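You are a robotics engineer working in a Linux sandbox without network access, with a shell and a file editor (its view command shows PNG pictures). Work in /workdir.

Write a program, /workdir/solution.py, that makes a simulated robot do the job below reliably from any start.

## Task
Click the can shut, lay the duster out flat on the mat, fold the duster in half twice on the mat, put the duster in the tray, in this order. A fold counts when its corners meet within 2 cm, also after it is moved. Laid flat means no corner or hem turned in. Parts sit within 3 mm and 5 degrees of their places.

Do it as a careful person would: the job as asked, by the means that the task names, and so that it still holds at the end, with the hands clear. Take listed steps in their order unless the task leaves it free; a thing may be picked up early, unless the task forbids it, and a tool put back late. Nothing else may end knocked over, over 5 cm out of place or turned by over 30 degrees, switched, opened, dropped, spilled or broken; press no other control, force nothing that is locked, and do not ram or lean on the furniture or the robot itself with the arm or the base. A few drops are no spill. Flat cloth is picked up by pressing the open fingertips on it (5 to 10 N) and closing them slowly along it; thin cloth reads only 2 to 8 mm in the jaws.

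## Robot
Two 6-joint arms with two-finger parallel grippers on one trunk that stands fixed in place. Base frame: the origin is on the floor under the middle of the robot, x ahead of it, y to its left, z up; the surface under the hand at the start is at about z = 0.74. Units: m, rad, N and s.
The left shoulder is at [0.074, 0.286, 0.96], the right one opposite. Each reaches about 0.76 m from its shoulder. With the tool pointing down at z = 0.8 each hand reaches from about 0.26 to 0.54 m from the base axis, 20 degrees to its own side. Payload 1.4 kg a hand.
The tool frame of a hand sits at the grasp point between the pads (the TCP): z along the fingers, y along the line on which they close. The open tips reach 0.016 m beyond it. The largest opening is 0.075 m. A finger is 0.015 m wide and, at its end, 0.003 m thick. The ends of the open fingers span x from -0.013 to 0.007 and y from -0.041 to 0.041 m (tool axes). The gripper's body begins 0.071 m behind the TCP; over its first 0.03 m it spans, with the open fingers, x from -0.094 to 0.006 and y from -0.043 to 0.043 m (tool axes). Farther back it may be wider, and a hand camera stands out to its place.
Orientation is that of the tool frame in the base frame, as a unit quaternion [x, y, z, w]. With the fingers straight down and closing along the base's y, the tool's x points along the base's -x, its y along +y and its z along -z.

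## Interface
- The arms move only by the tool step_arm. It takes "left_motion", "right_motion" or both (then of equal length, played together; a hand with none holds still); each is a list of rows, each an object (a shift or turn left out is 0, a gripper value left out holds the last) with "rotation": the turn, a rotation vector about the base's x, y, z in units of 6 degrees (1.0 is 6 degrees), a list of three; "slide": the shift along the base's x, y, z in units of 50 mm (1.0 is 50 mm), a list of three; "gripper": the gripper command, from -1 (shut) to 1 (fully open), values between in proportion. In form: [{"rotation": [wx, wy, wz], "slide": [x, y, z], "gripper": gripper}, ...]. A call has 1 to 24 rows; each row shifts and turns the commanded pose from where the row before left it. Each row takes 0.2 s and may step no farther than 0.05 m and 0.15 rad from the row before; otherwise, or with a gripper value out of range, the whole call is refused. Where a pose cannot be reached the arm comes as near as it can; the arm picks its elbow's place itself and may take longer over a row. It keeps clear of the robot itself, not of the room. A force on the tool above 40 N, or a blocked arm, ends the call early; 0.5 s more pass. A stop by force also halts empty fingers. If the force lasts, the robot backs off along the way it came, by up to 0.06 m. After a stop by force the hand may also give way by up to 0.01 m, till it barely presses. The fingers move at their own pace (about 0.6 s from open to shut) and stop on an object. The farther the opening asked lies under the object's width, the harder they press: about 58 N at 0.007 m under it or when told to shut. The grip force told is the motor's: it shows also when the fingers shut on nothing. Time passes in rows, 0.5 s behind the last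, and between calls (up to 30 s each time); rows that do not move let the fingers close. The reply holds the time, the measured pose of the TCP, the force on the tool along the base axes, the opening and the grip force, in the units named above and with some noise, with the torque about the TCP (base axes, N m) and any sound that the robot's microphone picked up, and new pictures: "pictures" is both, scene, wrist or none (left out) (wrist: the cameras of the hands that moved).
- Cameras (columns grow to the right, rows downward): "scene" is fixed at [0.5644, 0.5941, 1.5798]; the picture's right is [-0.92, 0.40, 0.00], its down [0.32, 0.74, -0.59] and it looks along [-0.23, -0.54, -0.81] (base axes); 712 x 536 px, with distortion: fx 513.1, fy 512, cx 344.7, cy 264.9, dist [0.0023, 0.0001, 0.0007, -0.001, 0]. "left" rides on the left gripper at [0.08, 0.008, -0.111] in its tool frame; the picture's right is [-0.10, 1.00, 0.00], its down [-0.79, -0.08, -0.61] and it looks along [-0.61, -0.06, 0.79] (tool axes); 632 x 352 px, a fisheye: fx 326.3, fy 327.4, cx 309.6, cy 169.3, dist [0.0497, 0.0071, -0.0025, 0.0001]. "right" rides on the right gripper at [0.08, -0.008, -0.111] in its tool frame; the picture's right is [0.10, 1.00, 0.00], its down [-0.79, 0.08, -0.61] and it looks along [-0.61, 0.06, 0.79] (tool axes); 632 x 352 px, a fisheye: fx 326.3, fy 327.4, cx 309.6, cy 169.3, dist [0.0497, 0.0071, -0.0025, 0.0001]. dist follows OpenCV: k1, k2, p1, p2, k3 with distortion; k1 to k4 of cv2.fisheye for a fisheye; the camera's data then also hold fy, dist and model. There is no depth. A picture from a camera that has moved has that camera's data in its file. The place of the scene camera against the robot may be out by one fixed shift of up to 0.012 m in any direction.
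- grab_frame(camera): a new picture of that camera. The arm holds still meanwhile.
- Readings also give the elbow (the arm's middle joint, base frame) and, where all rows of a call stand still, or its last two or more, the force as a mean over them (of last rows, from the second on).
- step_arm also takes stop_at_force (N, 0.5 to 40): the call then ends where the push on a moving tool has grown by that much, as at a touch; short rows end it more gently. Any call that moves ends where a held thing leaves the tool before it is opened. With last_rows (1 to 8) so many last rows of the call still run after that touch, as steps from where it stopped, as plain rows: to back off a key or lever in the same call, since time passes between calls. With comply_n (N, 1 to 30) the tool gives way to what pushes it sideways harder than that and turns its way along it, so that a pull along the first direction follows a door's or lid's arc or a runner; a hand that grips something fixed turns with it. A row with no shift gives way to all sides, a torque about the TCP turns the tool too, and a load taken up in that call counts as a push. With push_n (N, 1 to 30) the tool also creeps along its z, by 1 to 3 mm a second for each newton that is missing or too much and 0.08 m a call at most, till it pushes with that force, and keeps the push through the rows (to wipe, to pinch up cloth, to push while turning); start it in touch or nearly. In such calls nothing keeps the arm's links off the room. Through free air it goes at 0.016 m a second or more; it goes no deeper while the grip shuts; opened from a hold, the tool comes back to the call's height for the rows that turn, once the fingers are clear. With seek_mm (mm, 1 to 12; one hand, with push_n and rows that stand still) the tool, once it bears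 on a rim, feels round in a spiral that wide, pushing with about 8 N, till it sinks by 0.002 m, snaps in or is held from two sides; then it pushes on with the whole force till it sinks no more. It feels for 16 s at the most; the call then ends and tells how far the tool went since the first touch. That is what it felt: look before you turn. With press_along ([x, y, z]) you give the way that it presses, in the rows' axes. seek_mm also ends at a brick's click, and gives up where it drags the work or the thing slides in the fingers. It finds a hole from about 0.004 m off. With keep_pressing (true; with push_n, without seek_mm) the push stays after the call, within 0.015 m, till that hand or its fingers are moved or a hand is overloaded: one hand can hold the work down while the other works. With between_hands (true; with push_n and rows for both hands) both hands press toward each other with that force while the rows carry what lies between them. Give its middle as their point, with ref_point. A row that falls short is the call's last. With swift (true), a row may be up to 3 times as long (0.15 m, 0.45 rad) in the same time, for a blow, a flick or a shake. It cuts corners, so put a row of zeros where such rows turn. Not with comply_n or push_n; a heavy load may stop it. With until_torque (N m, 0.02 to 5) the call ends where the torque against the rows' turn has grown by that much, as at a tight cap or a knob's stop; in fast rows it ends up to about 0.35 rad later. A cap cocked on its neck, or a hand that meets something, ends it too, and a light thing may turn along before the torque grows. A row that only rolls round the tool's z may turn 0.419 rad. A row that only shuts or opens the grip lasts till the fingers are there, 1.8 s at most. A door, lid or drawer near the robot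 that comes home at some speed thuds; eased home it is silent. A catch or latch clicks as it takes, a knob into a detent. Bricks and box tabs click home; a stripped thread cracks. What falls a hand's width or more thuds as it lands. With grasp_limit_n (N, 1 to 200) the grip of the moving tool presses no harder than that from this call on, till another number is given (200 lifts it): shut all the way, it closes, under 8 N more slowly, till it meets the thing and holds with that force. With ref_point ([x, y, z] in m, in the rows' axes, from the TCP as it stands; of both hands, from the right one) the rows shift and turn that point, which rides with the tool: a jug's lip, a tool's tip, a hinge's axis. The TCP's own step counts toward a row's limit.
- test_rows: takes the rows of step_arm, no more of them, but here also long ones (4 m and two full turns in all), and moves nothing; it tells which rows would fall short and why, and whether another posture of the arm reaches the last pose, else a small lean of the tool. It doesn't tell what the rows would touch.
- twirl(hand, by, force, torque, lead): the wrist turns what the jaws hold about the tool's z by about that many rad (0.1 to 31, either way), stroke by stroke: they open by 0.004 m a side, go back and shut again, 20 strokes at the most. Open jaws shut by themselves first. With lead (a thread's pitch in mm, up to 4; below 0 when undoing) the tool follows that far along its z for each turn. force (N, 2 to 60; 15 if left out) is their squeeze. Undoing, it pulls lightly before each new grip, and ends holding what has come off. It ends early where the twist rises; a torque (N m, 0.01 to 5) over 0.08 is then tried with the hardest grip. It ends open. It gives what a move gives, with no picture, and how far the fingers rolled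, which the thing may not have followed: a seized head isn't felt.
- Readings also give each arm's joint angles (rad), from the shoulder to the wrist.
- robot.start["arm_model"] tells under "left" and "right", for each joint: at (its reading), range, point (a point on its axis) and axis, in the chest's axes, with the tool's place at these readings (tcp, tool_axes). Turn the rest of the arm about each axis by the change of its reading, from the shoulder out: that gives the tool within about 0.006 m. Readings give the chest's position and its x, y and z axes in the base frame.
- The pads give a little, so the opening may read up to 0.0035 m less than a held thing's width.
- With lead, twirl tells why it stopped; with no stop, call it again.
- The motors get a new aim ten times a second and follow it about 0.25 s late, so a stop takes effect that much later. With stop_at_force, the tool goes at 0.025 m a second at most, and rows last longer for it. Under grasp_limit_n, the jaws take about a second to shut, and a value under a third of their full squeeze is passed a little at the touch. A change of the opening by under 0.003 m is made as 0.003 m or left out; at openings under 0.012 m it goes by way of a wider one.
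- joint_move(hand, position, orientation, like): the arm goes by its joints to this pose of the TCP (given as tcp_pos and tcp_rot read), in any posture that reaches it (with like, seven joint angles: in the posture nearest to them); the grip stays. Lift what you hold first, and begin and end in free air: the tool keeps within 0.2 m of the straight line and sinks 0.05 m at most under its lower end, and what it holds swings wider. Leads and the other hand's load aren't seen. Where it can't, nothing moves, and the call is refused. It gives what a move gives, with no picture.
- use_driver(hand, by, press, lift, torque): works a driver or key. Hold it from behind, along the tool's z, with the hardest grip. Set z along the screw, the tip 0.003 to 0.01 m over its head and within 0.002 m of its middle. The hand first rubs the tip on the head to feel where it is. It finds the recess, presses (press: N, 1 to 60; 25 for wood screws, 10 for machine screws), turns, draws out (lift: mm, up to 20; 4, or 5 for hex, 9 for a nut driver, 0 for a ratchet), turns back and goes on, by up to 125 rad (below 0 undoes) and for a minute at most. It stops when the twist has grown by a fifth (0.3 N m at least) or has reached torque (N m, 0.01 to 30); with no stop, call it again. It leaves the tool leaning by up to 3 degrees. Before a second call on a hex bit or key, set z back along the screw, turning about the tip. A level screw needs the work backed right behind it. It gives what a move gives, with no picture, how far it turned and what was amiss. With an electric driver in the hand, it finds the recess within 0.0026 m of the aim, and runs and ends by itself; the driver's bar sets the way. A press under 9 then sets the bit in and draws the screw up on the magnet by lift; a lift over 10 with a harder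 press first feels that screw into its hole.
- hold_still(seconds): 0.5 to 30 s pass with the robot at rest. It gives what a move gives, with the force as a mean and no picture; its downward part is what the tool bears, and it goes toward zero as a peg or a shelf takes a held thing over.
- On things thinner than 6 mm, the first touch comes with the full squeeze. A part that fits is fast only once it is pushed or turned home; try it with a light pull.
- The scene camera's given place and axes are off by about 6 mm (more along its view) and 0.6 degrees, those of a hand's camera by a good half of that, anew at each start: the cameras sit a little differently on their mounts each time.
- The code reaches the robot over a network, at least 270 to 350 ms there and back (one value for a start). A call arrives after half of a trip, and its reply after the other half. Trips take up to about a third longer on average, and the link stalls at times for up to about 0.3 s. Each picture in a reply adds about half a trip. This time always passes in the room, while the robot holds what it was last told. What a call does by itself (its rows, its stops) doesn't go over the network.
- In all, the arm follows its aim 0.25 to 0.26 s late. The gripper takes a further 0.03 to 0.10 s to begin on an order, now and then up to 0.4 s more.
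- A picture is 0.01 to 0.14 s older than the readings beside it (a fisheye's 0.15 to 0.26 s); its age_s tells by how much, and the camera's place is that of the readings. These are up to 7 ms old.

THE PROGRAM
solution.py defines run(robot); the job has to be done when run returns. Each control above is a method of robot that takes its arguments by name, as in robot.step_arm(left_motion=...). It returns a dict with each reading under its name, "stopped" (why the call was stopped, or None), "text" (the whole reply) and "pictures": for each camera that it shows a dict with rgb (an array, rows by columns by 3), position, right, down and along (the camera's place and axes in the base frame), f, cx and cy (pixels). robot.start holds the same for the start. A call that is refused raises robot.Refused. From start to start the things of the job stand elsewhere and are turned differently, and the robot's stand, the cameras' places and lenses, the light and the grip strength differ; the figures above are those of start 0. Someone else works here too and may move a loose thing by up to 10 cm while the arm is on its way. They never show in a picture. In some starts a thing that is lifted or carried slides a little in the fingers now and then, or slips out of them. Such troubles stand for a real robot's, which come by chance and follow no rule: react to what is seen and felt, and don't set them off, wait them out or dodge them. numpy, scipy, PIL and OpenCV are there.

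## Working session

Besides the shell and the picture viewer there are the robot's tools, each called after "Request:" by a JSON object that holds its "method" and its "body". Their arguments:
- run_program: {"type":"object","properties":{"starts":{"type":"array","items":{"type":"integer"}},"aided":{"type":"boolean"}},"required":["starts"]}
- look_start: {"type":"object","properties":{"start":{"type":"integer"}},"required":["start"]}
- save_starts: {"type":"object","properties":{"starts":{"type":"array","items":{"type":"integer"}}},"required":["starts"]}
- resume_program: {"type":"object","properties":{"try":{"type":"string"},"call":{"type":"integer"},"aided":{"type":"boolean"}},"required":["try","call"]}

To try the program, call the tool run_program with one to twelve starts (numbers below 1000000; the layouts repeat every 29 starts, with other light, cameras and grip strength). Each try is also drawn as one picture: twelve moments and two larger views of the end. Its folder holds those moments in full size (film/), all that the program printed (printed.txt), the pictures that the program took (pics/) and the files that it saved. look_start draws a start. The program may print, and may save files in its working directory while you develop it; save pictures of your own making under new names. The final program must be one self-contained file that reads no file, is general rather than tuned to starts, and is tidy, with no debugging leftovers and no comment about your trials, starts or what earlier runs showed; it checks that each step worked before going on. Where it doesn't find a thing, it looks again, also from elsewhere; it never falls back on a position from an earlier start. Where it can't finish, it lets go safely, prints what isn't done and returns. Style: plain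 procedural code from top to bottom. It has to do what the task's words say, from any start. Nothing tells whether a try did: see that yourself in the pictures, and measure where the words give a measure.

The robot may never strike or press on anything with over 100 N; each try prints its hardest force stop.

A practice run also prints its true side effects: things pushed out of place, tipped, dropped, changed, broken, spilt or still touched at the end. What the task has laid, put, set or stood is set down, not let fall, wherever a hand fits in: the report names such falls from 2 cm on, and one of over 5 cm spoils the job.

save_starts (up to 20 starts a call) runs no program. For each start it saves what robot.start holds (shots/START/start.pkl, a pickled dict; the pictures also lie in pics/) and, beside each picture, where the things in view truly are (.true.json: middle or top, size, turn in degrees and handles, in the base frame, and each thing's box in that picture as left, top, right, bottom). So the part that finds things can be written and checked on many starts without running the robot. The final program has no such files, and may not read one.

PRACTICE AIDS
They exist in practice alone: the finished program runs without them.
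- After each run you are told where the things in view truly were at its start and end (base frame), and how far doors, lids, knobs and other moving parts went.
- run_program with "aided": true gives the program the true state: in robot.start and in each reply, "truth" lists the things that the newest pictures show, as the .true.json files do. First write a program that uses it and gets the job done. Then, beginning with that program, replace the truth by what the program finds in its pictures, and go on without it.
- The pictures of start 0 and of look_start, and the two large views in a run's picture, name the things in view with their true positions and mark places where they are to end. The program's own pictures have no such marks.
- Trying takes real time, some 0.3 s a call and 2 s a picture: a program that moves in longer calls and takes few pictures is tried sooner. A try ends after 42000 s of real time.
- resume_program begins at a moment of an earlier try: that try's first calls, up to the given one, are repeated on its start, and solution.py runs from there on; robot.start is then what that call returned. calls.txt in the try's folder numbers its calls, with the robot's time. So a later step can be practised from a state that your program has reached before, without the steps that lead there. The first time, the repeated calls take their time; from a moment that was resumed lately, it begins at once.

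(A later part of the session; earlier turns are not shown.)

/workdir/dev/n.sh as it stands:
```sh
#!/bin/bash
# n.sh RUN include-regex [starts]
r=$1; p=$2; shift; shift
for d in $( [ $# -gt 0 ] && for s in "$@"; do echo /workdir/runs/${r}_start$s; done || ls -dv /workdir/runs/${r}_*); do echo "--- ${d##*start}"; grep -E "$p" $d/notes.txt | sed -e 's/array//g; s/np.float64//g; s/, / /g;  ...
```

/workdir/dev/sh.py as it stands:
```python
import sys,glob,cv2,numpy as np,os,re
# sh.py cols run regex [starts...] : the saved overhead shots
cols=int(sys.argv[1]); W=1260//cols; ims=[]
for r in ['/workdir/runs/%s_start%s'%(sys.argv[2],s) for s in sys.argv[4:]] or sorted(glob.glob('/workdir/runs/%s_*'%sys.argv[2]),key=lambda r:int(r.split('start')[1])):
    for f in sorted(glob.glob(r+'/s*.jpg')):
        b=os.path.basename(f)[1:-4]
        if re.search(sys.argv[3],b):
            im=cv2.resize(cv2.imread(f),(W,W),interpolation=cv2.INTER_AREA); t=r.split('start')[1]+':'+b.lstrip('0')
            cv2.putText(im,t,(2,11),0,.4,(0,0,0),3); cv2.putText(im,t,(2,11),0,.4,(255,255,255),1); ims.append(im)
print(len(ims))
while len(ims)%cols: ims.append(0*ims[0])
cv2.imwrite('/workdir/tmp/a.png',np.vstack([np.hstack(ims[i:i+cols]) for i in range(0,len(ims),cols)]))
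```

Request:
{"method": "run_program", "body": {"starts": [0,1,3,5,8,9,11,14,16,17,21,28], "aided": true}}

```text
start 0: the program ran to its end; ended at 526 s after 244 calls; force stops 0; side effects: none; picture: runs/072_start0/film.png
truly, at the start (base frame, m): wax can middle [0.321, -0.156, 0.759], turned -100.0 degrees; wax can lid middle [0.328, -0.326, 0.746], turned 99.0 degrees; duster middle [0.478, -0.141, 0.76], its own corners [[0.409, -0.117, 0.741], [0.409, -0.22, 0.752], [0.515, -0.112, 0.741], [0.473, -0.033, 0.742]], 24% lying open; mat top [0.41, 0.055, 0.74], turned -90.0 degrees; tray top [0.426, 0.296, 0.744], turned -91.0 degrees; crayon middle [0.321, -0.411, 0.748], turned -20.0 degrees; tray middle [0.426, 0.296, 0.755], turned -91.0 degrees
truly, at the end (base frame, m): wax can middle [0.32, -0.157, 0.759], turned -100.0 degrees; wax can lid middle [0.32, -0.157, 0.777], turned 119.0 degrees; duster middle [0.377, 0.112, 0.747], its own corners [[0.253, 0.057, 0.742], [0.335, 0.193, 0.741], [0.304, 0.152, 0.749], [0.353, 0.238, 0.76]], 35% lying open; mat top [0.41, 0.055, 0.74], turned -90.0 degrees; tray top [0.429, 0.375, 0.744], turned -90.0 degrees; crayon middle [0.321, -0.411, 0.748], turned -20.0 degrees; tray middle [0.429, 0.375, 0.755], turned -90.0 degrees; blue shorts middle [0.425, -0.675, 0.766], its own corners (two of the hem, then the upper outer ends) [[0.453, -0.598, 0.741], [0.461, -0.775, 0.741], [0.42, -0.664, 0.761], [0.45, -0.655, 0.768]], the middle of its top edge [0.465, -0.604, 0.765], 21% lying open

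start 1: the program ran to its end; ended at 486 s after 229 calls; force stops 0; side effects: none; picture: runs/072_start1/film.png
truly, at the start (base frame, m): wax can middle [0.304, -0.135, 0.759], turned 50.0 degrees; wax can lid middle [0.271, -0.26, 0.746], turned -110.0 degrees; duster middle [0.491, -0.223, 0.758], its own corners [[0.411, -0.182, 0.741], [0.413, -0.289, 0.749], [0.54, -0.182, 0.742], [0.506, -0.112, 0.741]], 25% lying open; mat top [0.41, 0.055, 0.74], turned -90.0 degrees; tray top [0.461, 0.342, 0.744], turned -100.0 degrees; crayon middle [0.321, -0.411, 0.748], turned -20.0 degrees; tray middle [0.461, 0.342, 0.755], turned -100.0 degrees
truly, at the end (base frame, m): wax can middle [0.305, -0.135, 0.759], turned 50.0 degrees; wax can lid middle [0.305, -0.135, 0.777], turned -88.0 degrees; duster middle [0.493, 0.269, 0.765], its own corners [[0.379, 0.193, 0.741], [0.553, 0.357, 0.745], [0.437, 0.42, 0.756], [0.442, 0.265, 0.778]], 31% lying open; mat top [0.41, 0.055, 0.74], turned -90.0 degrees; tray top [0.467, 0.375, 0.744], turned -93.0 degrees; crayon middle [0.321, -0.411, 0.748], turned -20.0 degrees; tray middle [0.467, 0.375, 0.755], turned -93.0 degrees; blue shorts middle [0.425, -0.675, 0.766], its own corners (two of the hem, then the upper outer ends) [[0.453, -0.598, 0.741], [0.461, -0.775, 0.741], [0.42, -0.664, 0.761], [0.45, -0.655, 0.768]], the middle of its top edge [0.465, -0.604, 0.765], 21% lying open

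start 3: the program ran to its end; ended at 647 s after 296 calls; force stops 0; side effects: none; picture: runs/072_start3/film.png
truly, at the start (base frame, m): wax can middle [0.362, -0.187, 0.759], turned 17.0 degrees; wax can lid middle [0.356, -0.28, 0.746], turned -136.0 degrees; duster middle [0.559, -0.236, 0.758], its own corners [[0.5, -0.213, 0.741], [0.478, -0.297, 0.766], [0.6, -0.203, 0.744], [0.575, -0.129, 0.743]], 25% lying open; mat top [0.46, 0.005, 0.74], turned -90.0 degrees; tray top [0.404, 0.27, 0.744], turned -84.0 degrees; crayon middle [0.371, -0.461, 0.748], turned -20.0 degrees; tray middle [0.404, 0.27, 0.755], turned -84.0 degrees
truly, at the end (base frame, m): wax can middle [0.36, -0.189, 0.759], turned 16.0 degrees; wax can lid middle [0.36, -0.189, 0.777], turned -120.0 degrees; duster middle [0.418, 0.002, 0.743], its own corners [[0.555, -0.151, 0.748], [0.563, 0.142, 0.747], [0.281, 0.144, 0.752], [0.278, -0.123, 0.741]], 91% lying open; mat top [0.46, 0.005, 0.74], turned -90.0 degrees; tray top [0.413, 0.318, 0.744], turned -90.0 degrees; crayon middle [0.371, -0.461, 0.748], turned -20.0 degrees; tray middle [0.413, 0.318, 0.755], turned -90.0 degrees; blue shorts middle [0.475, -0.725, 0.766], its own corners (two of the hem, then the upper outer ends) [[0.503, -0.648, 0.741], [0.511, -0.825, 0.741], [0.47, -0.714, 0.761], [0.5, -0.705, 0.768]], the middle of its top edge [0.515, -0.654, 0.765], 21% lying open

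start 5: the program ran to its end; ended at 609 s after 263 calls; force stops 0; side effects: none; picture: runs/072_start5/film.png
truly, at the start (base frame, m): wax can middle [0.385, -0.018, 0.759], turned 49.0 degrees; wax can lid middle [0.328, -0.136, 0.746], turned 102.0 degrees; duster middle [0.566, -0.032, 0.761], its own corners [[0.52, 0.029, 0.741], [0.477, -0.042, 0.762], [0.624, -0.02, 0.742], [0.635, 0.037, 0.754]], 22% lying open; mat top [0.46, 0.205, 0.74], turned -90.0 degrees; tray top [0.529, 0.399, 0.744], turned -69.0 degrees; crayon middle [0.371, -0.261, 0.748], turned -20.0 degrees; tray middle [0.529, 0.399, 0.755], turned -69.0 degrees
truly, at the end (base frame, m): wax can middle [0.385, -0.018, 0.759], turned 49.0 degrees; wax can lid middle [0.385, -0.018, 0.777], turned 113.0 degrees; duster middle [0.431, 0.223, 0.745], its own corners [[0.503, 0.36, 0.741], [0.281, 0.339, 0.741], [0.291, 0.084, 0.754], [0.58, 0.093, 0.743]], 87% lying open; mat top [0.46, 0.205, 0.74], turned -90.0 degrees; tray top [0.502, 0.524, 0.744], turned -90.0 degrees; crayon middle [0.371, -0.261, 0.748], turned -20.0 degrees; blue shorts middle [0.475, -0.525, 0.766], its own corners (two of the hem, then the upper outer ends) [[0.503, -0.448, 0.741], [0.511, -0.625, 0.741], [0.47, -0.514, 0.761], [0.5, -0.505, 0.768]], the middle of its top edge [0.515, -0.454, 0.765], 21% lying open; tray middle [0.502, 0.524, 0.755], turned -90.0 degrees

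start 8: the program ran to its end; ended at 422 s after 195 calls; force stops 0; side effects: none; picture: runs/072_start8/film.png
truly, at the start (base frame, m): wax can middle [0.249, -0.092, 0.759], turned 94.0 degrees; wax can lid middle [0.342, -0.175, 0.746], turned -155.0 degrees; duster middle [0.476, -0.07, 0.758], its own corners [[0.427, -0.064, 0.741], [0.396, -0.138, 0.756], [0.512, -0.035, 0.741], [0.474, 0.038, 0.743]], 24% lying open; mat top [0.41, 0.155, 0.74], turned -90.0 degrees; tray top [0.421, 0.405, 0.744], turned -70.0 degrees; crayon middle [0.321, -0.311, 0.748], turned -20.0 degrees; tray middle [0.421, 0.405, 0.755], turned -70.0 degrees
truly, at the end (base frame, m): wax can middle [0.249, -0.093, 0.759], turned 94.0 degrees; wax can lid middle [0.249, -0.093, 0.777], turned -147.0 degrees; duster middle [0.391, 0.233, 0.746], its own corners [[0.314, 0.278, 0.747], [0.346, 0.335, 0.742], [0.336, 0.31, 0.747], [0.335, 0.303, 0.741]], 28% lying open; mat top [0.41, 0.155, 0.74], turned -90.0 degrees; tray top [0.42, 0.475, 0.744], turned -89.0 degrees; crayon middle [0.321, -0.311, 0.748], turned -20.0 degrees; tray middle [0.42, 0.475, 0.755], turned -89.0 degrees; blue shorts middle [0.425, -0.575, 0.766], its own corners (two of the hem, then the upper outer ends) [[0.453, -0.498, 0.741], [0.461, -0.675, 0.741], [0.42, -0.564, 0.761], [0.45, -0.555, 0.768]], the middle of its top edge [0.465, -0.504, 0.765], 21% lying open

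start 9: the program ran to its end; ended at 585 s after 260 calls; force stops 0; side effects: none; picture: runs/072_start9/film.png
truly, at the start (base frame, m): wax can middle [0.284, -0.077, 0.759], turned -150.0 degrees; wax can lid middle [0.306, -0.19, 0.746], turned 112.0 degrees; duster middle [0.526, -0.128, 0.76], its own corners [[0.459, -0.054, 0.741], [0.436, -0.139, 0.758], [0.61, -0.126, 0.741], [0.548, -0.051, 0.741]], 24% lying open; mat top [0.41, 0.155, 0.74], turned -90.0 degrees; tray top [0.449, 0.41, 0.744], turned -73.0 degrees; crayon middle [0.321, -0.311, 0.748], turned -20.0 degrees; tray middle [0.449, 0.41, 0.755], turned -73.0 degrees
truly, at the end (base frame, m): wax can middle [0.283, -0.076, 0.759], turned -150.0 degrees; wax can lid middle [0.283, -0.076, 0.777], turned 132.0 degrees; duster middle [0.342, 0.178, 0.742], its own corners [[0.518, 0.082, 0.747], [0.421, 0.342, 0.741], [0.175, 0.265, 0.719], [0.247, 0.002, 0.743]], 94% lying open; mat top [0.41, 0.155, 0.74], turned -90.0 degrees; tray top [0.447, 0.476, 0.744], turned -89.0 degrees; crayon middle [0.321, -0.311, 0.748], turned -20.0 degrees; tray middle [0.447, 0.476, 0.755], turned -89.0 degrees; blue shorts middle [0.425, -0.575, 0.766], its own corners (two of the hem, then the upper outer ends) [[0.453, -0.498, 0.741], [0.461, -0.675, 0.741], [0.42, -0.564, 0.761], [0.45, -0.555, 0.768]], the middle of its top edge [0.465, -0.504, 0.765], 21% lying open

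start 11: the program ran to its end; ended at 466 s after 211 calls; force stops 0; side effects: none; picture: runs/072_start11/film.png
truly, at the start (base frame, m): wax can middle [0.387, -0.15, 0.759], turned 86.0 degrees; wax can lid middle [0.495, -0.271, 0.746], turned -38.0 degrees; duster middle [0.513, -0.088, 0.757], its own corners [[0.421, -0.098, 0.741], [0.456, -0.155, 0.756], [0.541, -0.003, 0.741], [0.478, -0.008, 0.741]], 22% lying open; mat top [0.46, 0.105, 0.74], turned -90.0 degrees; tray top [0.502, 0.306, 0.744], turned -107.0 degrees; crayon middle [0.371, -0.361, 0.748], turned -20.0 degrees; blue shorts middle [0.475, -0.625, 0.766], its own corners (two of the hem, then the upper outer ends) [[0.503, -0.548, 0.741], [0.511, -0.725, 0.741], [0.47, -0.614, 0.761], [0.5, -0.605, 0.768]], the middle of its top edge [0.515, -0.554, 0.765], 21% lying open; tray middle [0.502, 0.306, 0.755], turned -107.0 degrees
truly, at the end (base frame, m): wax can middle [0.388, -0.15, 0.759], turned 86.0 degrees; wax can lid middle [0.388, -0.15, 0.777], turned -15.0 degrees; duster middle [0.528, 0.385, 0.759], its own corners [[0.425, 0.306, 0.771], [0.463, 0.498, 0.745], [0.472, 0.505, 0.755], [0.515, 0.285, 0.785]], 35% lying open; mat top [0.46, 0.105, 0.74], turned -90.0 degrees; tray top [0.511, 0.424, 0.744], turned -92.0 degrees; crayon middle [0.371, -0.361, 0.748], turned -20.0 degrees; tray middle [0.511, 0.424, 0.755], turned -92.0 degrees; blue shorts middle [0.475, -0.625, 0.766], its own corners (two of the hem, then the upper outer ends) [[0.503, -0.548, 0.741], [0.511, -0.725, 0.741], [0.47, -0.614, 0.761], [0.5, -0.605, 0.768]], the middle of its top edge [0.515, -0.554, 0.765], 21% lying open

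start 14: the program ran to its end; ended at 584 s after 260 calls; force stops 0; side effects: none; picture: runs/072_start14/film.png
truly, at the start (base frame, m): wax can middle [0.288, -0.114, 0.759], turned -30.0 degrees; wax can lid middle [0.381, -0.11, 0.746], turned -24.0 degrees; duster middle [0.557, -0.148, 0.761], its own corners [[0.466, -0.124, 0.741], [0.483, -0.217, 0.752], [0.633, -0.094, 0.741], [0.585, -0.048, 0.758]], 22% lying open; mat top [0.46, 0.105, 0.74], turned -90.0 degrees; tray top [0.396, 0.301, 0.744], turned -91.0 degrees; crayon middle [0.371, -0.361, 0.748], turned -20.0 degrees; tray middle [0.396, 0.301, 0.755], turned -91.0 degrees
truly, at the end (base frame, m): wax can middle [0.288, -0.115, 0.759], turned -30.0 degrees; wax can lid middle [0.288, -0.115, 0.777], turned -3.0 degrees; duster middle [0.436, 0.405, 0.762], its own corners [[0.39, 0.483, 0.749], [0.386, 0.481, 0.749], [0.385, 0.484, 0.758], [0.395, 0.469, 0.749]], 19% lying open; mat top [0.46, 0.105, 0.74], turned -90.0 degrees; tray top [0.409, 0.426, 0.744], turned -89.0 degrees; crayon middle [0.371, -0.361, 0.748], turned -20.0 degrees; tray middle [0.409, 0.426, 0.755], turned -89.0 degrees; blue shorts middle [0.475, -0.625, 0.766], its own corners (two of the hem, then the upper outer ends) [[0.503, -0.548, 0.741], [0.511, -0.725, 0.741], [0.47, -0.614, 0.761], [0.5, -0.605, 0.768]], the middle of its top edge [0.515, -0.554, 0.765], 21% lying open

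start 16: the program ran to its end; ended at 654 s after 293 calls; force stops 0; side effects: none; picture: runs/072_start16/film.png
truly, at the start (base frame, m): wax can middle [0.38, -0.133, 0.759], turned 4.0 degrees; wax can lid middle [0.343, -0.285, 0.746], turned 61.0 degrees; duster middle [0.525, -0.232, 0.756], its own corners [[0.46, -0.195, 0.741], [0.428, -0.286, 0.751], [0.578, -0.216, 0.741], [0.534, -0.131, 0.741]], 29% lying open; mat top [0.46, 0.055, 0.74], turned -90.0 degrees; tray top [0.555, 0.282, 0.744], turned -115.0 degrees; crayon middle [0.371, -0.411, 0.748], turned -20.0 degrees; tray middle [0.555, 0.282, 0.755], turned -115.0 degrees
truly, at the end (base frame, m): wax can middle [0.379, -0.133, 0.759], turned 4.0 degrees; wax can lid middle [0.379, -0.133, 0.777], turned 73.0 degrees; duster middle [0.434, 0.06, 0.743], its own corners [[0.58, 0.2, 0.741], [0.522, -0.032, 0.741], [0.287, -0.073, 0.754], [0.291, 0.196, 0.749]], 87% lying open; mat top [0.46, 0.055, 0.74], turned -90.0 degrees; tray top [0.517, 0.374, 0.744], turned -93.0 degrees; crayon middle [0.371, -0.411, 0.748], turned -20.0 degrees; tray middle [0.517, 0.374, 0.755], turned -93.0 degrees; blue shorts middle [0.475, -0.675, 0.766], its own corners (two of the hem, then the upper outer ends) [[0.503, -0.598, 0.741], [0.511, -0.775, 0.741], [0.47, -0.664, 0.761], [0.5, -0.655, 0.768]], the middle of its top edge [0.515, -0.604, 0.765], 21% lying open

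start 17: the program ran to its end; ended at 757 s after 352 calls; force stops 0; side effects: none; picture: runs/072_start17/film.png
truly, at the start (base frame, m): wax can middle [0.312, -0.273, 0.759], turned 80.0 degrees; wax can lid middle [0.384, -0.114, 0.746], turned -31.0 degrees; duster middle [0.521, -0.217, 0.758], its own corners [[0.472, -0.187, 0.741], [0.432, -0.268, 0.751], [0.586, -0.185, 0.741], [0.559, -0.109, 0.742]], 24% lying open; mat top [0.46, 0.105, 0.74], turned -90.0 degrees; tray top [0.554, 0.325, 0.744], turned -73.0 degrees; crayon middle [0.371, -0.361, 0.748], turned -20.0 degrees; tray middle [0.554, 0.325, 0.755], turned -73.0 degrees
truly, at the end (base frame, m): wax can middle [0.312, -0.273, 0.759], turned 78.0 degrees; wax can lid middle [0.312, -0.273, 0.777], turned -57.0 degrees; duster middle [0.416, 0.115, 0.745], its own corners [[0.323, -0.034, 0.741], [0.274, 0.249, 0.747], [0.562, 0.259, 0.75], [0.529, -0.029, 0.743]], 82% lying open; mat top [0.46, 0.105, 0.74], turned -90.0 degrees; tray top [0.502, 0.417, 0.744], turned -91.0 degrees; crayon middle [0.371, -0.361, 0.748], turned -20.0 degrees; tray middle [0.502, 0.417, 0.755], turned -91.0 degrees; blue shorts middle [0.475, -0.625, 0.766], its own corners (two of the hem, then the upper outer ends) [[0.503, -0.548, 0.741], [0.511, -0.725, 0.741], [0.47, -0.614, 0.761], [0.5, -0.605, 0.768]], the middle of its top edge [0.515, -0.554, 0.765], 21% lying open

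start 21: the program ran to its end; ended at 440 s after 205 calls; force stops 0; side effects: none; picture: runs/072_start21/film.png
truly, at the start (base frame, m): wax can middle [0.376, -0.226, 0.759], turned 168.0 degrees; wax can lid middle [0.322, -0.085, 0.746], turned -122.0 degrees; duster middle [0.544, -0.151, 0.762], its own corners [[0.505, -0.119, 0.741], [0.457, -0.181, 0.756], [0.578, -0.111, 0.757], [0.607, -0.052, 0.745]], 21% lying open; mat top [0.41, 0.155, 0.74], turned -90.0 degrees; tray top [0.441, 0.404, 0.744], turned -129.0 degrees; crayon middle [0.321, -0.311, 0.748], turned -20.0 degrees; blue shorts middle [0.425, -0.575, 0.766], its own corners (two of the hem, then the upper outer ends) [[0.453, -0.498, 0.741], [0.461, -0.675, 0.741], [0.42, -0.564, 0.761], [0.45, -0.555, 0.768]], the middle of its top edge [0.465, -0.504, 0.765], 21% lying open; tray middle [0.441, 0.404, 0.755], turned -129.0 degrees
truly, at the end (base frame, m): wax can middle [0.376, -0.226, 0.759], turned 168.0 degrees; wax can lid middle [0.376, -0.226, 0.777], turned -157.0 degrees; duster middle [0.406, 0.218, 0.748], its own corners [[0.351, 0.292, 0.746], [0.408, 0.254, 0.744], [0.309, 0.184, 0.741], [0.348, 0.294, 0.743]], 30% lying open; mat top [0.41, 0.155, 0.74], turned -90.0 degrees; tray top [0.455, 0.476, 0.744], turned -94.0 degrees; crayon middle [0.321, -0.311, 0.748], turned -20.0 degrees; tray middle [0.455, 0.476, 0.755], turned -94.0 degrees; blue shorts middle [0.425, -0.575, 0.766], its own corners (two of the hem, then the upper outer ends) [[0.453, -0.498, 0.741], [0.461, -0.675, 0.741], [0.42, -0.564, 0.761], [0.45, -0.555, 0.768]], the middle of its top edge [0.465, -0.504, 0.765], 21% lying open

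start 28: the program ran to its end; ended at 691 s after 323 calls; force stops 0; side effects: none; picture: runs/072_start28/film.png
truly, at the start (base frame, m): wax can middle [0.283, -0.196, 0.759], turned -30.0 degrees; wax can lid middle [0.217, -0.286, 0.746], turned 5.0 degrees; duster middle [0.441, -0.258, 0.759], its own corners [[0.388, -0.242, 0.741], [0.371, -0.327, 0.752], [0.492, -0.225, 0.742], [0.449, -0.146, 0.744]], 24% lying open; mat top [0.36, 0.005, 0.74], turned -90.0 degrees; tray top [0.429, 0.245, 0.744], turned -64.0 degrees; crayon middle [0.271, -0.461, 0.748], turned -20.0 degrees; tray middle [0.429, 0.245, 0.755], turned -64.0 degrees
truly, at the end (base frame, m): wax can middle [0.282, -0.197, 0.759], turned -30.0 degrees; wax can lid middle [0.282, -0.197, 0.777], turned 56.0 degrees; duster middle [0.462, 0.024, 0.747], its own corners [[0.506, -0.16, 0.757], [0.311, -0.013, 0.741], [0.467, 0.207, 0.769], [0.39, 0.069, 0.742]], 57% lying open; mat top [0.36, 0.005, 0.74], turned -90.0 degrees; tray top [0.432, 0.32, 0.744], turned -89.0 degrees; crayon middle [0.271, -0.461, 0.748], turned -20.0 degrees; tray middle [0.432, 0.32, 0.755], turned -89.0 degrees; blue shorts middle [0.375, -0.725, 0.766], its own corners (two of the hem, then the upper outer ends) [[0.403, -0.648, 0.741], [0.411, -0.825, 0.741], [0.37, -0.714, 0.761], [0.4, -0.705, 0.768]], the middle of its top edge [0.415, -0.654, 0.765], 21% lying open
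```

```bash
cd /workdir/dev; ./n.sh 072 'tail|next|regrip|side|== flat' | cut -c1-600; python3 sh.py 8 072 'truly_t.*0\.[5-9]|truly_t.*1\.0|turned' 0 3 5 9 14 16 17 28
```

```text
--- 0
58 seek r p[0.319 -0.157 0.771] aim[0.319 -0.157 0.771] f[1.0 0.6 2.9] o0.0577 hand: it sank and bears again or is held from two sides; the com| tail [0.322 0.191] 85 0.08 0.16 0.308| next [0.311 0.025] 92 0.16 0.25 0.232| side R -65|== flat True t=380|
--- 1
54 seek r p[0.303 -0.137 0.771] aim[0.303 -0.137 0.771] f[-0.2 -0.1 5.0] o0.0572 hand: it sank and bears again or is held from two sides; the com| tail [0.38 0.191] 100 0.04 0.04 0.313| next [0.297 0.051] 89 0.2 0.16 0.259|== flat True t=262|
--- 3
63 seek r p[0.354 -0.191 0.769] aim[0.354 -0.191 0.769] f[-1.0 -0.5 1.1] o0.0575 hand: it sank and bears again or is held from two sides; the com| tail [0.448 0.125] 87 0.12 0.12 0.306| regrip [0.35 0.037] 90 0.06 0.08| tail [0.443 0.105] 180 0 0 0.287| next [0.354 0.026] 87 0.06 0.2 0.251| side L 104| tail [0.443 0.116] 86 0.06 0.08 0.291| next [0.377 0.032] 96 0.12 0.04 0.247| side L 93|== flat False t=638|
--- 5
 tail [0.407 0.256] 120 0.06 0.08 0.289| next [0.426 0.268] 61 0.0 0.16 0.239| side N -2| side R -85| side F -179|== flat False t=600|
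--- 8
 tail [0.406 0.292] 86 0.08 0.08 0.331| next [0.315 0.189] 90 0.2 0.2 0.262|== flat True t=266|
--- 9
 tail [0.371 0.297] 56 0.04 0.08 0.332| next [0.328 0.186] 91 0.2 0.2 0.247| side L 91| side L 90| side N -13|== flat False t=576|
--- 11
54 seek r p[0.377 -0.149 0.773] aim[0.377 -0.149 0.773] f[-0.4 0.3 4.1] o0.0574 hand: it sank and bears again or is held from two sides; the com| tail [0.404 0.227] 86 0.08 0.12 0.3| next [0.337 0.083] 89 0.2 0.2 0.234|== flat True t=240|
--- 14
 tail [0.392 0.257] 96 0.12 0.025 0.326| next [0.358 0.126] 86 0.2 0.08 0.256| side N 0|== flat True t=371|
--- 16
 tail [0.393 0.225] 85 0.12 0.08 0.339| next [0.329 0.06 ] 91 0.2 0.16 0.264| side L 86| side F 155| tail [0.406 0.103] 180 0 0 0.226| regrip [0.387 0.051] 108 0.08 0.06| tail [0.447 0.113] 111 0.08 0.06 0.247| next [0.345 0.021] 88 0.16 0.08 0.228| side L 93|== flat False t=646|
--- 17
58 seek r p[0.31 -0.276 0.773] aim[0.31 -0.276 0.773] f[-0.3 -0.1 1.6] o0.0573 hand: it sank and bears again or is held from two sides; the com| tail [0.403 0.25 ] 87 0.08 0.08 0.312| next [0.356 0.137] 91 0.2 0.2 0.265| side L 90| side R -54| side L 58| tail [0.48 0.232] 92 0.12 0.025 0.317| next [0.359 0.112] 92 0.2 0.2 0.247| tail [0.337 0.16 ] 180 0 0 0.229| regrip [0.374 0.172] 38 0.12 0.12| tail [0.444 0.288] 85 0.06 0.04 0.361| next [0.375 0.122] 90 0.2 0.2 0.24|== flat False t=748|
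--- 21
80 seek r p[0.368 -0.227 0.773] aim[0.368 -0.227 0.773] f[0.4 0.4 3.5] o0.0572 hand: it sank and bears again or is held from two sides; the com| tail [0.368 0.279] 88 0.08 0.08 0.318| next [0.316 0.144] 90 0.16 0.25 0.234|== flat True t=291|
--- 28
59 seek r p[0.272 -0.199 0.774] aim[0.272 -0.199 0.774] f[0.4 0.7 2.8] o0.0572 hand: it sank and bears again or is held from two sides; the com| tail [0.306 0.141] 79 0.08 0.16 0.31| tail [0.367 0.041] 127 0.04 0.08 0.224| regrip [0.328 -0.133] 104 0.08 0.04| tail [0.332 0.133] 89 0.06 0.12 0.307| next [0.344 -0.059] 91 0.08 0.08 0.188| tail [0.423 0.159] 90 0.12 0.04 0.355| next [0.31 0.002] 94 0.16 0.2 0.25|== flat False t=682|
49
```

View /workdir/tmp/a.png

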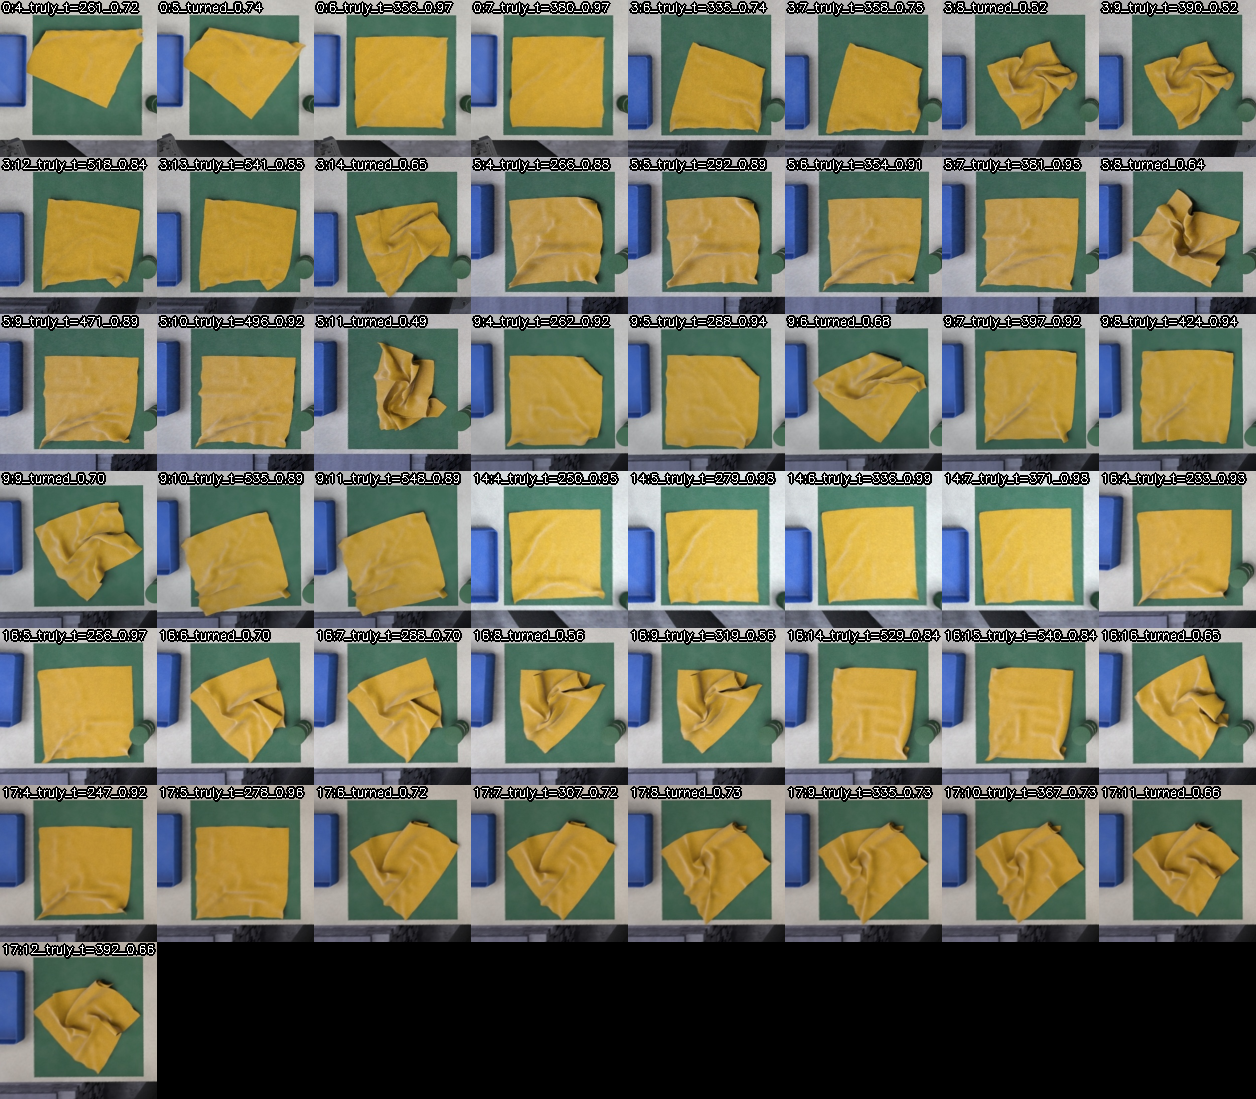

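```bash
cd /workdir/dev; cat > some.py <<'P'
import sys,glob,cv2,numpy as np,os
# some.py cols crop run_start:n,n ...
cols=int(sys.argv[1]); c=int(sys.argv[2]); W=1260//cols; ims=[]
for a in sys.argv[3:]:
    r,ns=a.split(':'); r,s=r.split('_')
    for n in ns.split(','):
        f=glob.glob('/workdir/runs/%s_start%s/s%03d_*.jpg'%(r,s,int(n)))[0]; im=cv2.imread(f); k=c*im.shape[0]//315
        im=cv2.resize(im[k:im.shape[0]-k,k+k//2:im.shape[0]-k+k//2],(W,W),interpolation=cv2.INTER_CUBIC); t=s+':'+os.path.basename(f)[1:-4].lstrip('0')
        cv2.putText(im,t,(2,11),0,.4,(0,0,0),3); cv2.putText(im,t,(2,11),0,.4,(255,255,255),1); ims.append(im)
while len(ims)%cols: ims.append(0*ims[0])
cv2.imwrite('/workdir/tmp/a.png',np.vstack([np.hstack(ims[i:i+cols]) for i in range(0,len(ims),cols)]))
P
python3 some.py 4 36 072_5:7 072_9:5,8 072_14:5 072_16:5 072_17:5 072_3:13 072_0:7; for p in 5:7 9:5 9:8 14:5 16:5 17:5 3:13 0:7; do grep -B1 "^#${p#*:} " ../runs/072_start${p%:*}/notes.txt | tr '\n' ' '; echo; done; ./n.sh 072 'spread|lower|over|releas|truly|scoop|behind|crease|lifted|coming|open |strip|square|stowed|pinch left|down' 0 1 8 11 14 21 | sed 's/flat?.*== flat//' | sed -E 's/(\}\|).*truly t=[^|]*\|/\1/' | sed -E 's/[0-9]+ over l[^|]*\|//'
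```

```text
flat? 0.913 [0.283 0.292 0.297 0.269] [(93, 1), (90, 2), (92, 2), (62, 0)] -0.011 #7 truly t=381 0.95 [29, 29, 30, 27, 41, 40] z [1 0 0 0] 
flat? 0.920 [0.264 0.261 0.249 0.283] [(180, 20), (180, 20), (92, 2), (97, 4)] -0.002 #5 truly t=288 0.94 [23, 25, 29, 25, 39, 32] z [0 0 0 0] 
flat? 0.928 [0.267 0.289 0.289 0.29 ] [(95, 1), (95, 3), (95, 2), (87, 2)] -0.020 #8 truly t=424 0.94 [29, 29, 27, 29, 41, 40] z [1 0 0 0] 
flat? 0.935 [0.282 0.293 0.294 0.281] [(84, 2), (90, 3), (90, 4), (99, 1)] -0.010 #5 truly t=279 0.98 [28, 30, 30, 29, 41, 41] z [1 1 0 1] 
flat? 0.937 [0.266 0.284 0.302 0.295] [(117, 1), (91, 1), (86, 6), (63, 0)] -0.003 #5 truly t=256 0.97 [28, 29, 30, 29, 41, 40] z [1 1 0 0] 
flat? 0.941 [0.272 0.289 0.294 0.287] [(99, 1), (90, 2), (93, 3), (90, 2)] -0.006 #5 truly t=278 0.96 [28, 29, 30, 29, 41, 40] z [1 1 0 0] 
flat? 0.833 [0.265 0.23  0.294 0.29 ] [(180, 20), (91, 4), (89, 2), (75, 3)] -0.009 #13 truly t=541 0.85 [29, 29, 22, 28, 40, 35] z [1 1 0 0] 
flat? 0.945 [0.289 0.284 0.29  0.282] [(95, 2), (92, 0), (94, 2), (95, 4)] -0.020 #7 truly t=380 0.97 [29, 29, 29, 29, 41, 41] z [1 0 1 0] 
--- 0
{'spread': True 'wide': 0.045 'at': 0.42 'tilt': 10 'stow': 'pinch'}| pinch left yaw -46 lean -0 z 2.9 o 2.2| lower left [[0.33 0.201] 94 1]| lower right [[0.325 -0.084] 94 2]|#10 down 0.49 [[322 -88 5] [329 203 1] [337 182 24] [327 -69 14]] [22 32 251 271 272 291]|#11 over 0.50 [[321 -90 1] [330 204 1] [334 192 17] [324 -80 4]] [11 20 272 283 284 294]|#12 released 0.51 [[321 -90 1] [330 204 1] [329 195 22] [326 -77 4]] [14 23 273 281 286 294]|strip? 0.481 [0.294 0.144 0.297 0.14 ] [92 2 88 3 95 4 90 8]|#13 truly 0.51 [[323 -90 1] [334 205 1] [327 195 10] [329 -83 4]] [10 15 278 285 288 295]| scoop 10.9 z 0.1 o 2.6| behind 1.00 seen 1.00|#14 lifted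 0.46 [[331 -102 1] [335 191 1] [304 151 12] [379 -37 74]] [52 109 212 244 255 293]| crease [0.237 0.153] spare 63.4 short 48.2 z 40.0| crease [0.215 0.143] spare 45.3 short 5.6 z 22.3|#15 coming 0.32 [[252 56 1] [334 192 1] [303 152 10] [386 170 53]] [51 77 95 109 159 183]|#16 open 0.35 [[251 56 2] [334 192 1] [302 151 9] [353 237 19]] [52 53 100 108 159 208]|square? 0.324 [0.251 0.161 0.122 0.125] [103 1 119 1 94 6 68 10]|#17 truly 0.35 [[251 56 2] [333 192 1] [302 151 9] [351 237 20]] [52 52 100 108 159 208]|
--- 1
{'spread': False 'wide': 0.045 'at': 0.42 'tilt': 10 'stow': 'corner'}| pinch left yaw -47 lean -0 z -0.9 o 2.1| lower left []| lower right []| lower left [[0.327 0.207] 91 1]| lower right [[0.316 -0.088] 91 1]|#8 down 0.50 [[335 185 23] [315 -70 25] [315 -89 7] [327 208 1]] [26 32 257 276 279 297]|#9 over 0.50 [[328 199 12] [313 -81 15] [313 -90 4] [327 208 1]] [14 14 280 289 290 298]|#10 released 0.51 [[322 194 11] [318 -90 3] [313 -90 2] [327 208 1]] [5 18 284 284 298 298]|strip? 0.485 [0.299 0.146 0.299 0.137] [91 2 84 5 96 3 89 4]|#11 truly 0.51 [[321 193 11] [318 -92 3] [312 -91 2] [327 208 1]] [6 19 284 285 299 300]| scoop 13.7 z 5.9 o 2.2| behind 0.00 seen 0.53|#12 lifted 0.41 [[321 191 11] [350 -22 72] [354 -53 37] [326 206 1]] [19 47 224 240 248 263]| crease [0.158 0.148] spare 6.7 short 48.7 z 35.8| crease [0.158 0.148] spare 6.7 short 39.6 z 26.8| crease [0.155 0.147] spare 4.0 short 28.3 z 25.2| crease [0.153 0.143] spare 1.6 short 22.9 z 25.6|#13 coming 0.25 [[321 192 11] [362 163 60] [354 163 61] [326 205 1]] [8 17 67 71 79 81]|#14 open 0.26 [[321 191 11] [338 220 10] [331 205 10] [326 205 1]] [10 17 17 18 21 34]|square? 0.254 [0.169 0.157 0.135 0.126] [84 6 97 4 100 3 108 2]|#15 truly 0.26 [[320 192 7] [338 220 1] [330 205 4] [326 205 1]] [5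 16 17 17 19 34]| pinch left yaw -49 lean -0 z 2.4 o 2.5|#16 scooped 0.25 [[330 203 7] [346 228 1] [336 208 23] [336 216 1]] [16 16 18 23 30 31]| behind 1.00 seen 0.70|#17 lifted 0.12 [[352 126 5] [356 136 14] [385 118 227] [357 134 1]] [10 13 14 216 225 228]|#18 down 0.29 [[383 189 1] [558 353 5] [437 421 52] [447 265 37]] [106 145 147 156 240 243]|#19 open 0.31 [[383 189 1] [558 352 5] [443 416 16] [447 260 38]] [103 132 148 157 235 239]|== stowed t=484|#20 stowed 0.31 [[383 189 1] [558 352 5] [443 416 16] [446 261 38]] [103 132 148 157 235 239]|
--- 8
{'spread': True 'wide': 0.045 'at': 0.42 'tilt': 10 'stow': 'corner'}| pinch left yaw -46 lean -0 z 0.7 o 2.0| lower left []| lower right []| lower left [[0.323 0.309] 92 2]| lower right [[0.313 0.016] 93 1]|#8 down 0.50 [[326 287 25] [311 30 23] [303 16 1] [324 310 1]] [27 33 257 273 281 295]|#9 over 0.51 [[326 300 19] [315 23 16] [298 18 2] [324 310 1]] [21 23 277 284 288 293]|#10 released 0.51 [[321 301 15] [307 22 13] [298 18 2] [324 310 1]] [15 17 279 284 289 293]|strip? 0.483 [0.299 0.143 0.298 0.142] [87 5 84 4 93 4 93 3]|#11 truly 0.51 [[320 302 8] [306 19 11] [300 16 2] [324 309 1]] [11 11 283 287 291 294]| scoop 14.5 z 4.0 o 2.6| behind 0.00 seen 0.36|#12 lifted 0.40 [[303 275 7] [362 63 55] [332 64 58] [327 303 1]] [30 37 219 225 246 249]| crease [0.151 0.157] spare 4.4 short 48.2 z 43.3| crease [0.153 0.156] spare 5.4 short 43.6 z 25.9| crease [0.154 0.157] spare 6.5 short 34.2 z 25.9| crease [0.152 0.155] spare 4.3 short 25.1 z 26.3|#13 coming 0.24 [[305 278 7] [374 247 38] [358 242 45] [326 304 1]] [18 34 74 81 82 83]|#14 open 0.28 [[305 278 7] [338 335 2] [327 310 7] [326 304 1]] [9 28 33 34 39 66]|square? 0.268 [0.191 0.145 0.137 0.125] [91 2 94 8 123 0 84 4]|#15 truly 0.28 [[305 278 7] [337 335 2] [327 310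 7] [326 303 1]] [9 27 33 34 39 66]|
--- 11
{'spread': True 'wide': 0.055 'at': 0.42 'tilt': 10 'stow': 'pinch'}| pinch left yaw -45 lean -0 z 1.8 o 1.5| lower left []| lower right []| lower left []| lower right []| lower left [[0.293 0.26 ] 90 2]| lower right [[0.282 -0.026] 86 2]|#8 down 0.50 [[304 239 27] [283 -11 24] [278 -30 1] [292 260 1]] [30 35 251 272 272 290]|#9 over 0.49 [[301 248 21] [283 -17 17] [284 -32 1] [293 261 1]] [22 25 266 279 281 293]|#10 released 0.51 [[292 250 11] [275 -27 8] [281 -32 1] [293 261 1]] [10 15 278 282 289 293]|strip? 0.483 [0.294 0.141 0.298 0.145] [90 2 90 2 90 3 91 5]|#11 truly 0.51 [[295 260 2] [275 -22 11] [279 -28 1] [299 266 1]] [7 12 283 289 289 295]| scoop 18.4 z 1.9 o 2.3| behind 0.00 seen 0.86|#12 lifted 0.42 [[296 259 2] [305 25 50] [333 14 48] [300 265 1]] [7 30 239 245 252 257]| crease [0.157 0.16 ] spare 9.5 short 55.3 z 40.9| crease [0.154 0.154] spare 5.7 short 43.1 z 28.6| crease [0.15 0.147] spare 0.8 short 33.1 z 26.4|#13 coming 0.26 [[295 261 3] [307 245 40] [314 226 48] [299 265 1]] [6 22 42 45 60 63]|#14 open 0.26 [[295 260 3] [300 260 5] [307 255 17] [299 265 1]] [5 6 7 15 19 20]|square? 0.249 [0.148 0.153 0.147 0.146] [85 4 90 3 91 3 93 4]|#15 truly 0.26 [[295 261 3] [300 260 4] [305 255 15] [299 265 1]] [5 6 6 13 17 18]| pinch left yaw -4 lean -0 z 0.8 o 2.7|#16 scooped 0.24 [[294 262 2] [295 245 17] [308 229 35] [297 265 1]] [4 23 26 27 49 51]| behind 1.00 seen 1.00|#17 lifted 0.11 [[322 137 1] [345 148 236] [355 131 255] [349 95 1]] [27 50 236 241 256 257]|#18 down 0.34 [[413 307 31] [456 485 34] [464 465 59] [503 286 45]] [33 93 168 183 184 205]|#19 open 0.35 [[413 307 31] [449 495 10] [451 497 38] [503 286 45]] [28 93 193 194 217 219]|== stowed t=463|#20 stowed 0.35 [[412 308 31] [450 500 5] [459 507 15]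 [502 287 45]] [15 93 197 205 223 226]|
--- 14
{'spread': False 'wide': 0.055 'at': 0.42 'tilt': 10 'stow': 'corner'}| pinch left yaw -44 lean -0 z -1.8 o 2.2| lower left [[0.336 0.256] 91 1]| lower right []| lower left [[0.335 0.256] 91 1]| lower right [[0.324 -0.039] 91 1]|#10 down 0.50 [[341 234 27] [322 -17 3] [320 -40 1] [334 257 1]] [23 35 253 274 276 297]|#11 over 0.50 [[338 243 17] [325 -17 2] [320 -38 1] [334 257 1]] [22 22 261 274 282 295]|#12 released 0.50 [[331 246 15] [319 -26 7] [320 -39 1] [334 257 1]] [14 18 272 283 286 296]|strip? 0.470 [0.293 0.139 0.298 0.125] [89 3 88 2 99 1 106 2]|#13 truly 0.50 [[329 245 16] [316 -26 7] [319 -40 1] [333 257 1]] [16 20 271 284 286 297]| scoop 14.7 z -0.9 o 7.8| behind 0.00 seen 1.00|#14 lifted 0.40 [[329 245 16] [328 38 69] [344 12 71] [333 257 1]] [20 31 214 229 240 255]| crease [0.161 0.159] spare 11.6 short 57.8 z 44.7| crease [0.158 0.153] spare 7.9 short 41.6 z 26.7| crease [0.155 0.147] spare 4.2 short 28.0 z 22.9| crease [0.15 0.147] spare 0.7 short 22.6 z 24.5|#15 coming 0.25 [[329 251 10] [336 242 36] [357 206 66] [332 256 1]] [11 28 38 51 77 86]|#16 open 0.26 [[328 251 4] [322 245 4] [327 247 8] [332 256 1]] [6 7 7 8 12 15]|square? 0.260 [0.142 0.162 0.148 0.148] [78 4 94 5 99 3 109 5]|#17 truly 0.26 [[327 251 3] [321 245 2] [325 247 7] [332 256 1]] [6 7 7 9 13 16]| pinch left yaw -45 lean -0 z -1.5 o 4.8|#18 scooped 0.21 [[320 254 19] [318 250 14] [320 253 28] [329 254 1]] [7 9 14 17 20 28]| behind 0.00 seen 1.00|#19 lifted 0.14 [[374 163 227] [373 159 222] [374 162 236] [384 158 205]] [6 9 14 20 25 33]|#20 down 0.18 [[375 473 43] [374 469 38] [375 471 52] [387 466 14]] [6 9 14 27 32 40]|#21 open 0.19 [[386 481 9] [382 479 9] [381 482 18] [391 467 9]] [4 10 10 15 15 20]|== stowed t=581|#22 stowed 0.19 [[385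 482 9] [381 480 9] [380 483 18] [390 468 9]] [4 10 10 15 15 20]|
--- 21
{'spread': True 'wide': 0.055 'at': 0.42 'tilt': 10 'stow': 'corner'}| pinch left yaw -44 lean -10 z 2.9 o 2.1| lower left [[0.348 0.303] 91 2]| lower right []| lower left [[0.347 0.303] 92 2]| lower right [[0.338 0.012] 92 0]|#8 down 0.48 [[350 282 16] [341 32 14] [336 11 2] [350 304 3]] [25 26 250 272 272 293]|#9 over 0.49 [[351 293 16] [336 18 5] [332 6 1] [350 304 3]] [13 17 276 286 288 298]|#10 released 0.50 [[348 292 14] [338 16 3] [332 6 1] [350 304 3]] [12 16 276 287 288 298]|strip? 0.488 [0.296 0.141 0.299 0.146] [93 2 89 2 89 3 92 4]|#11 truly 0.51 [[350 290 7] [337 10 4] [337 2 1] [348 300 3]] [9 11 280 288 290 298]| scoop 13.5 z -0.7 o 3.4| behind 1.00 seen 1.00|#12 lifted 0.47 [[347 284 8] [357 52 68] [336 3 1] [348 296 3]] [13 86 240 253 281 293]| crease [0.231 0.162] spare 61.5 short 58.1 z 43.5| crease [0.188 0.14 ] spare 25.4 short 4.9 z 26.5|#13 coming 0.28 [[350 291 9] [408 253 7] [308 184 1] [348 294 3]] [7 69 73 115 117 122]|#14 open 0.30 [[351 291 8] [407 254 4] [308 184 1] [348 294 3]] [7 67 71 116 117 121]|square? 0.288 [0.177 0.164 0.131 0.146] [116 3 109 3 90 3 98 2]|#15 truly 0.30 [[350 292 6] [407 254 4] [308 184 1] [347 294 3]] [5 69 72 116 117 121]|
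```

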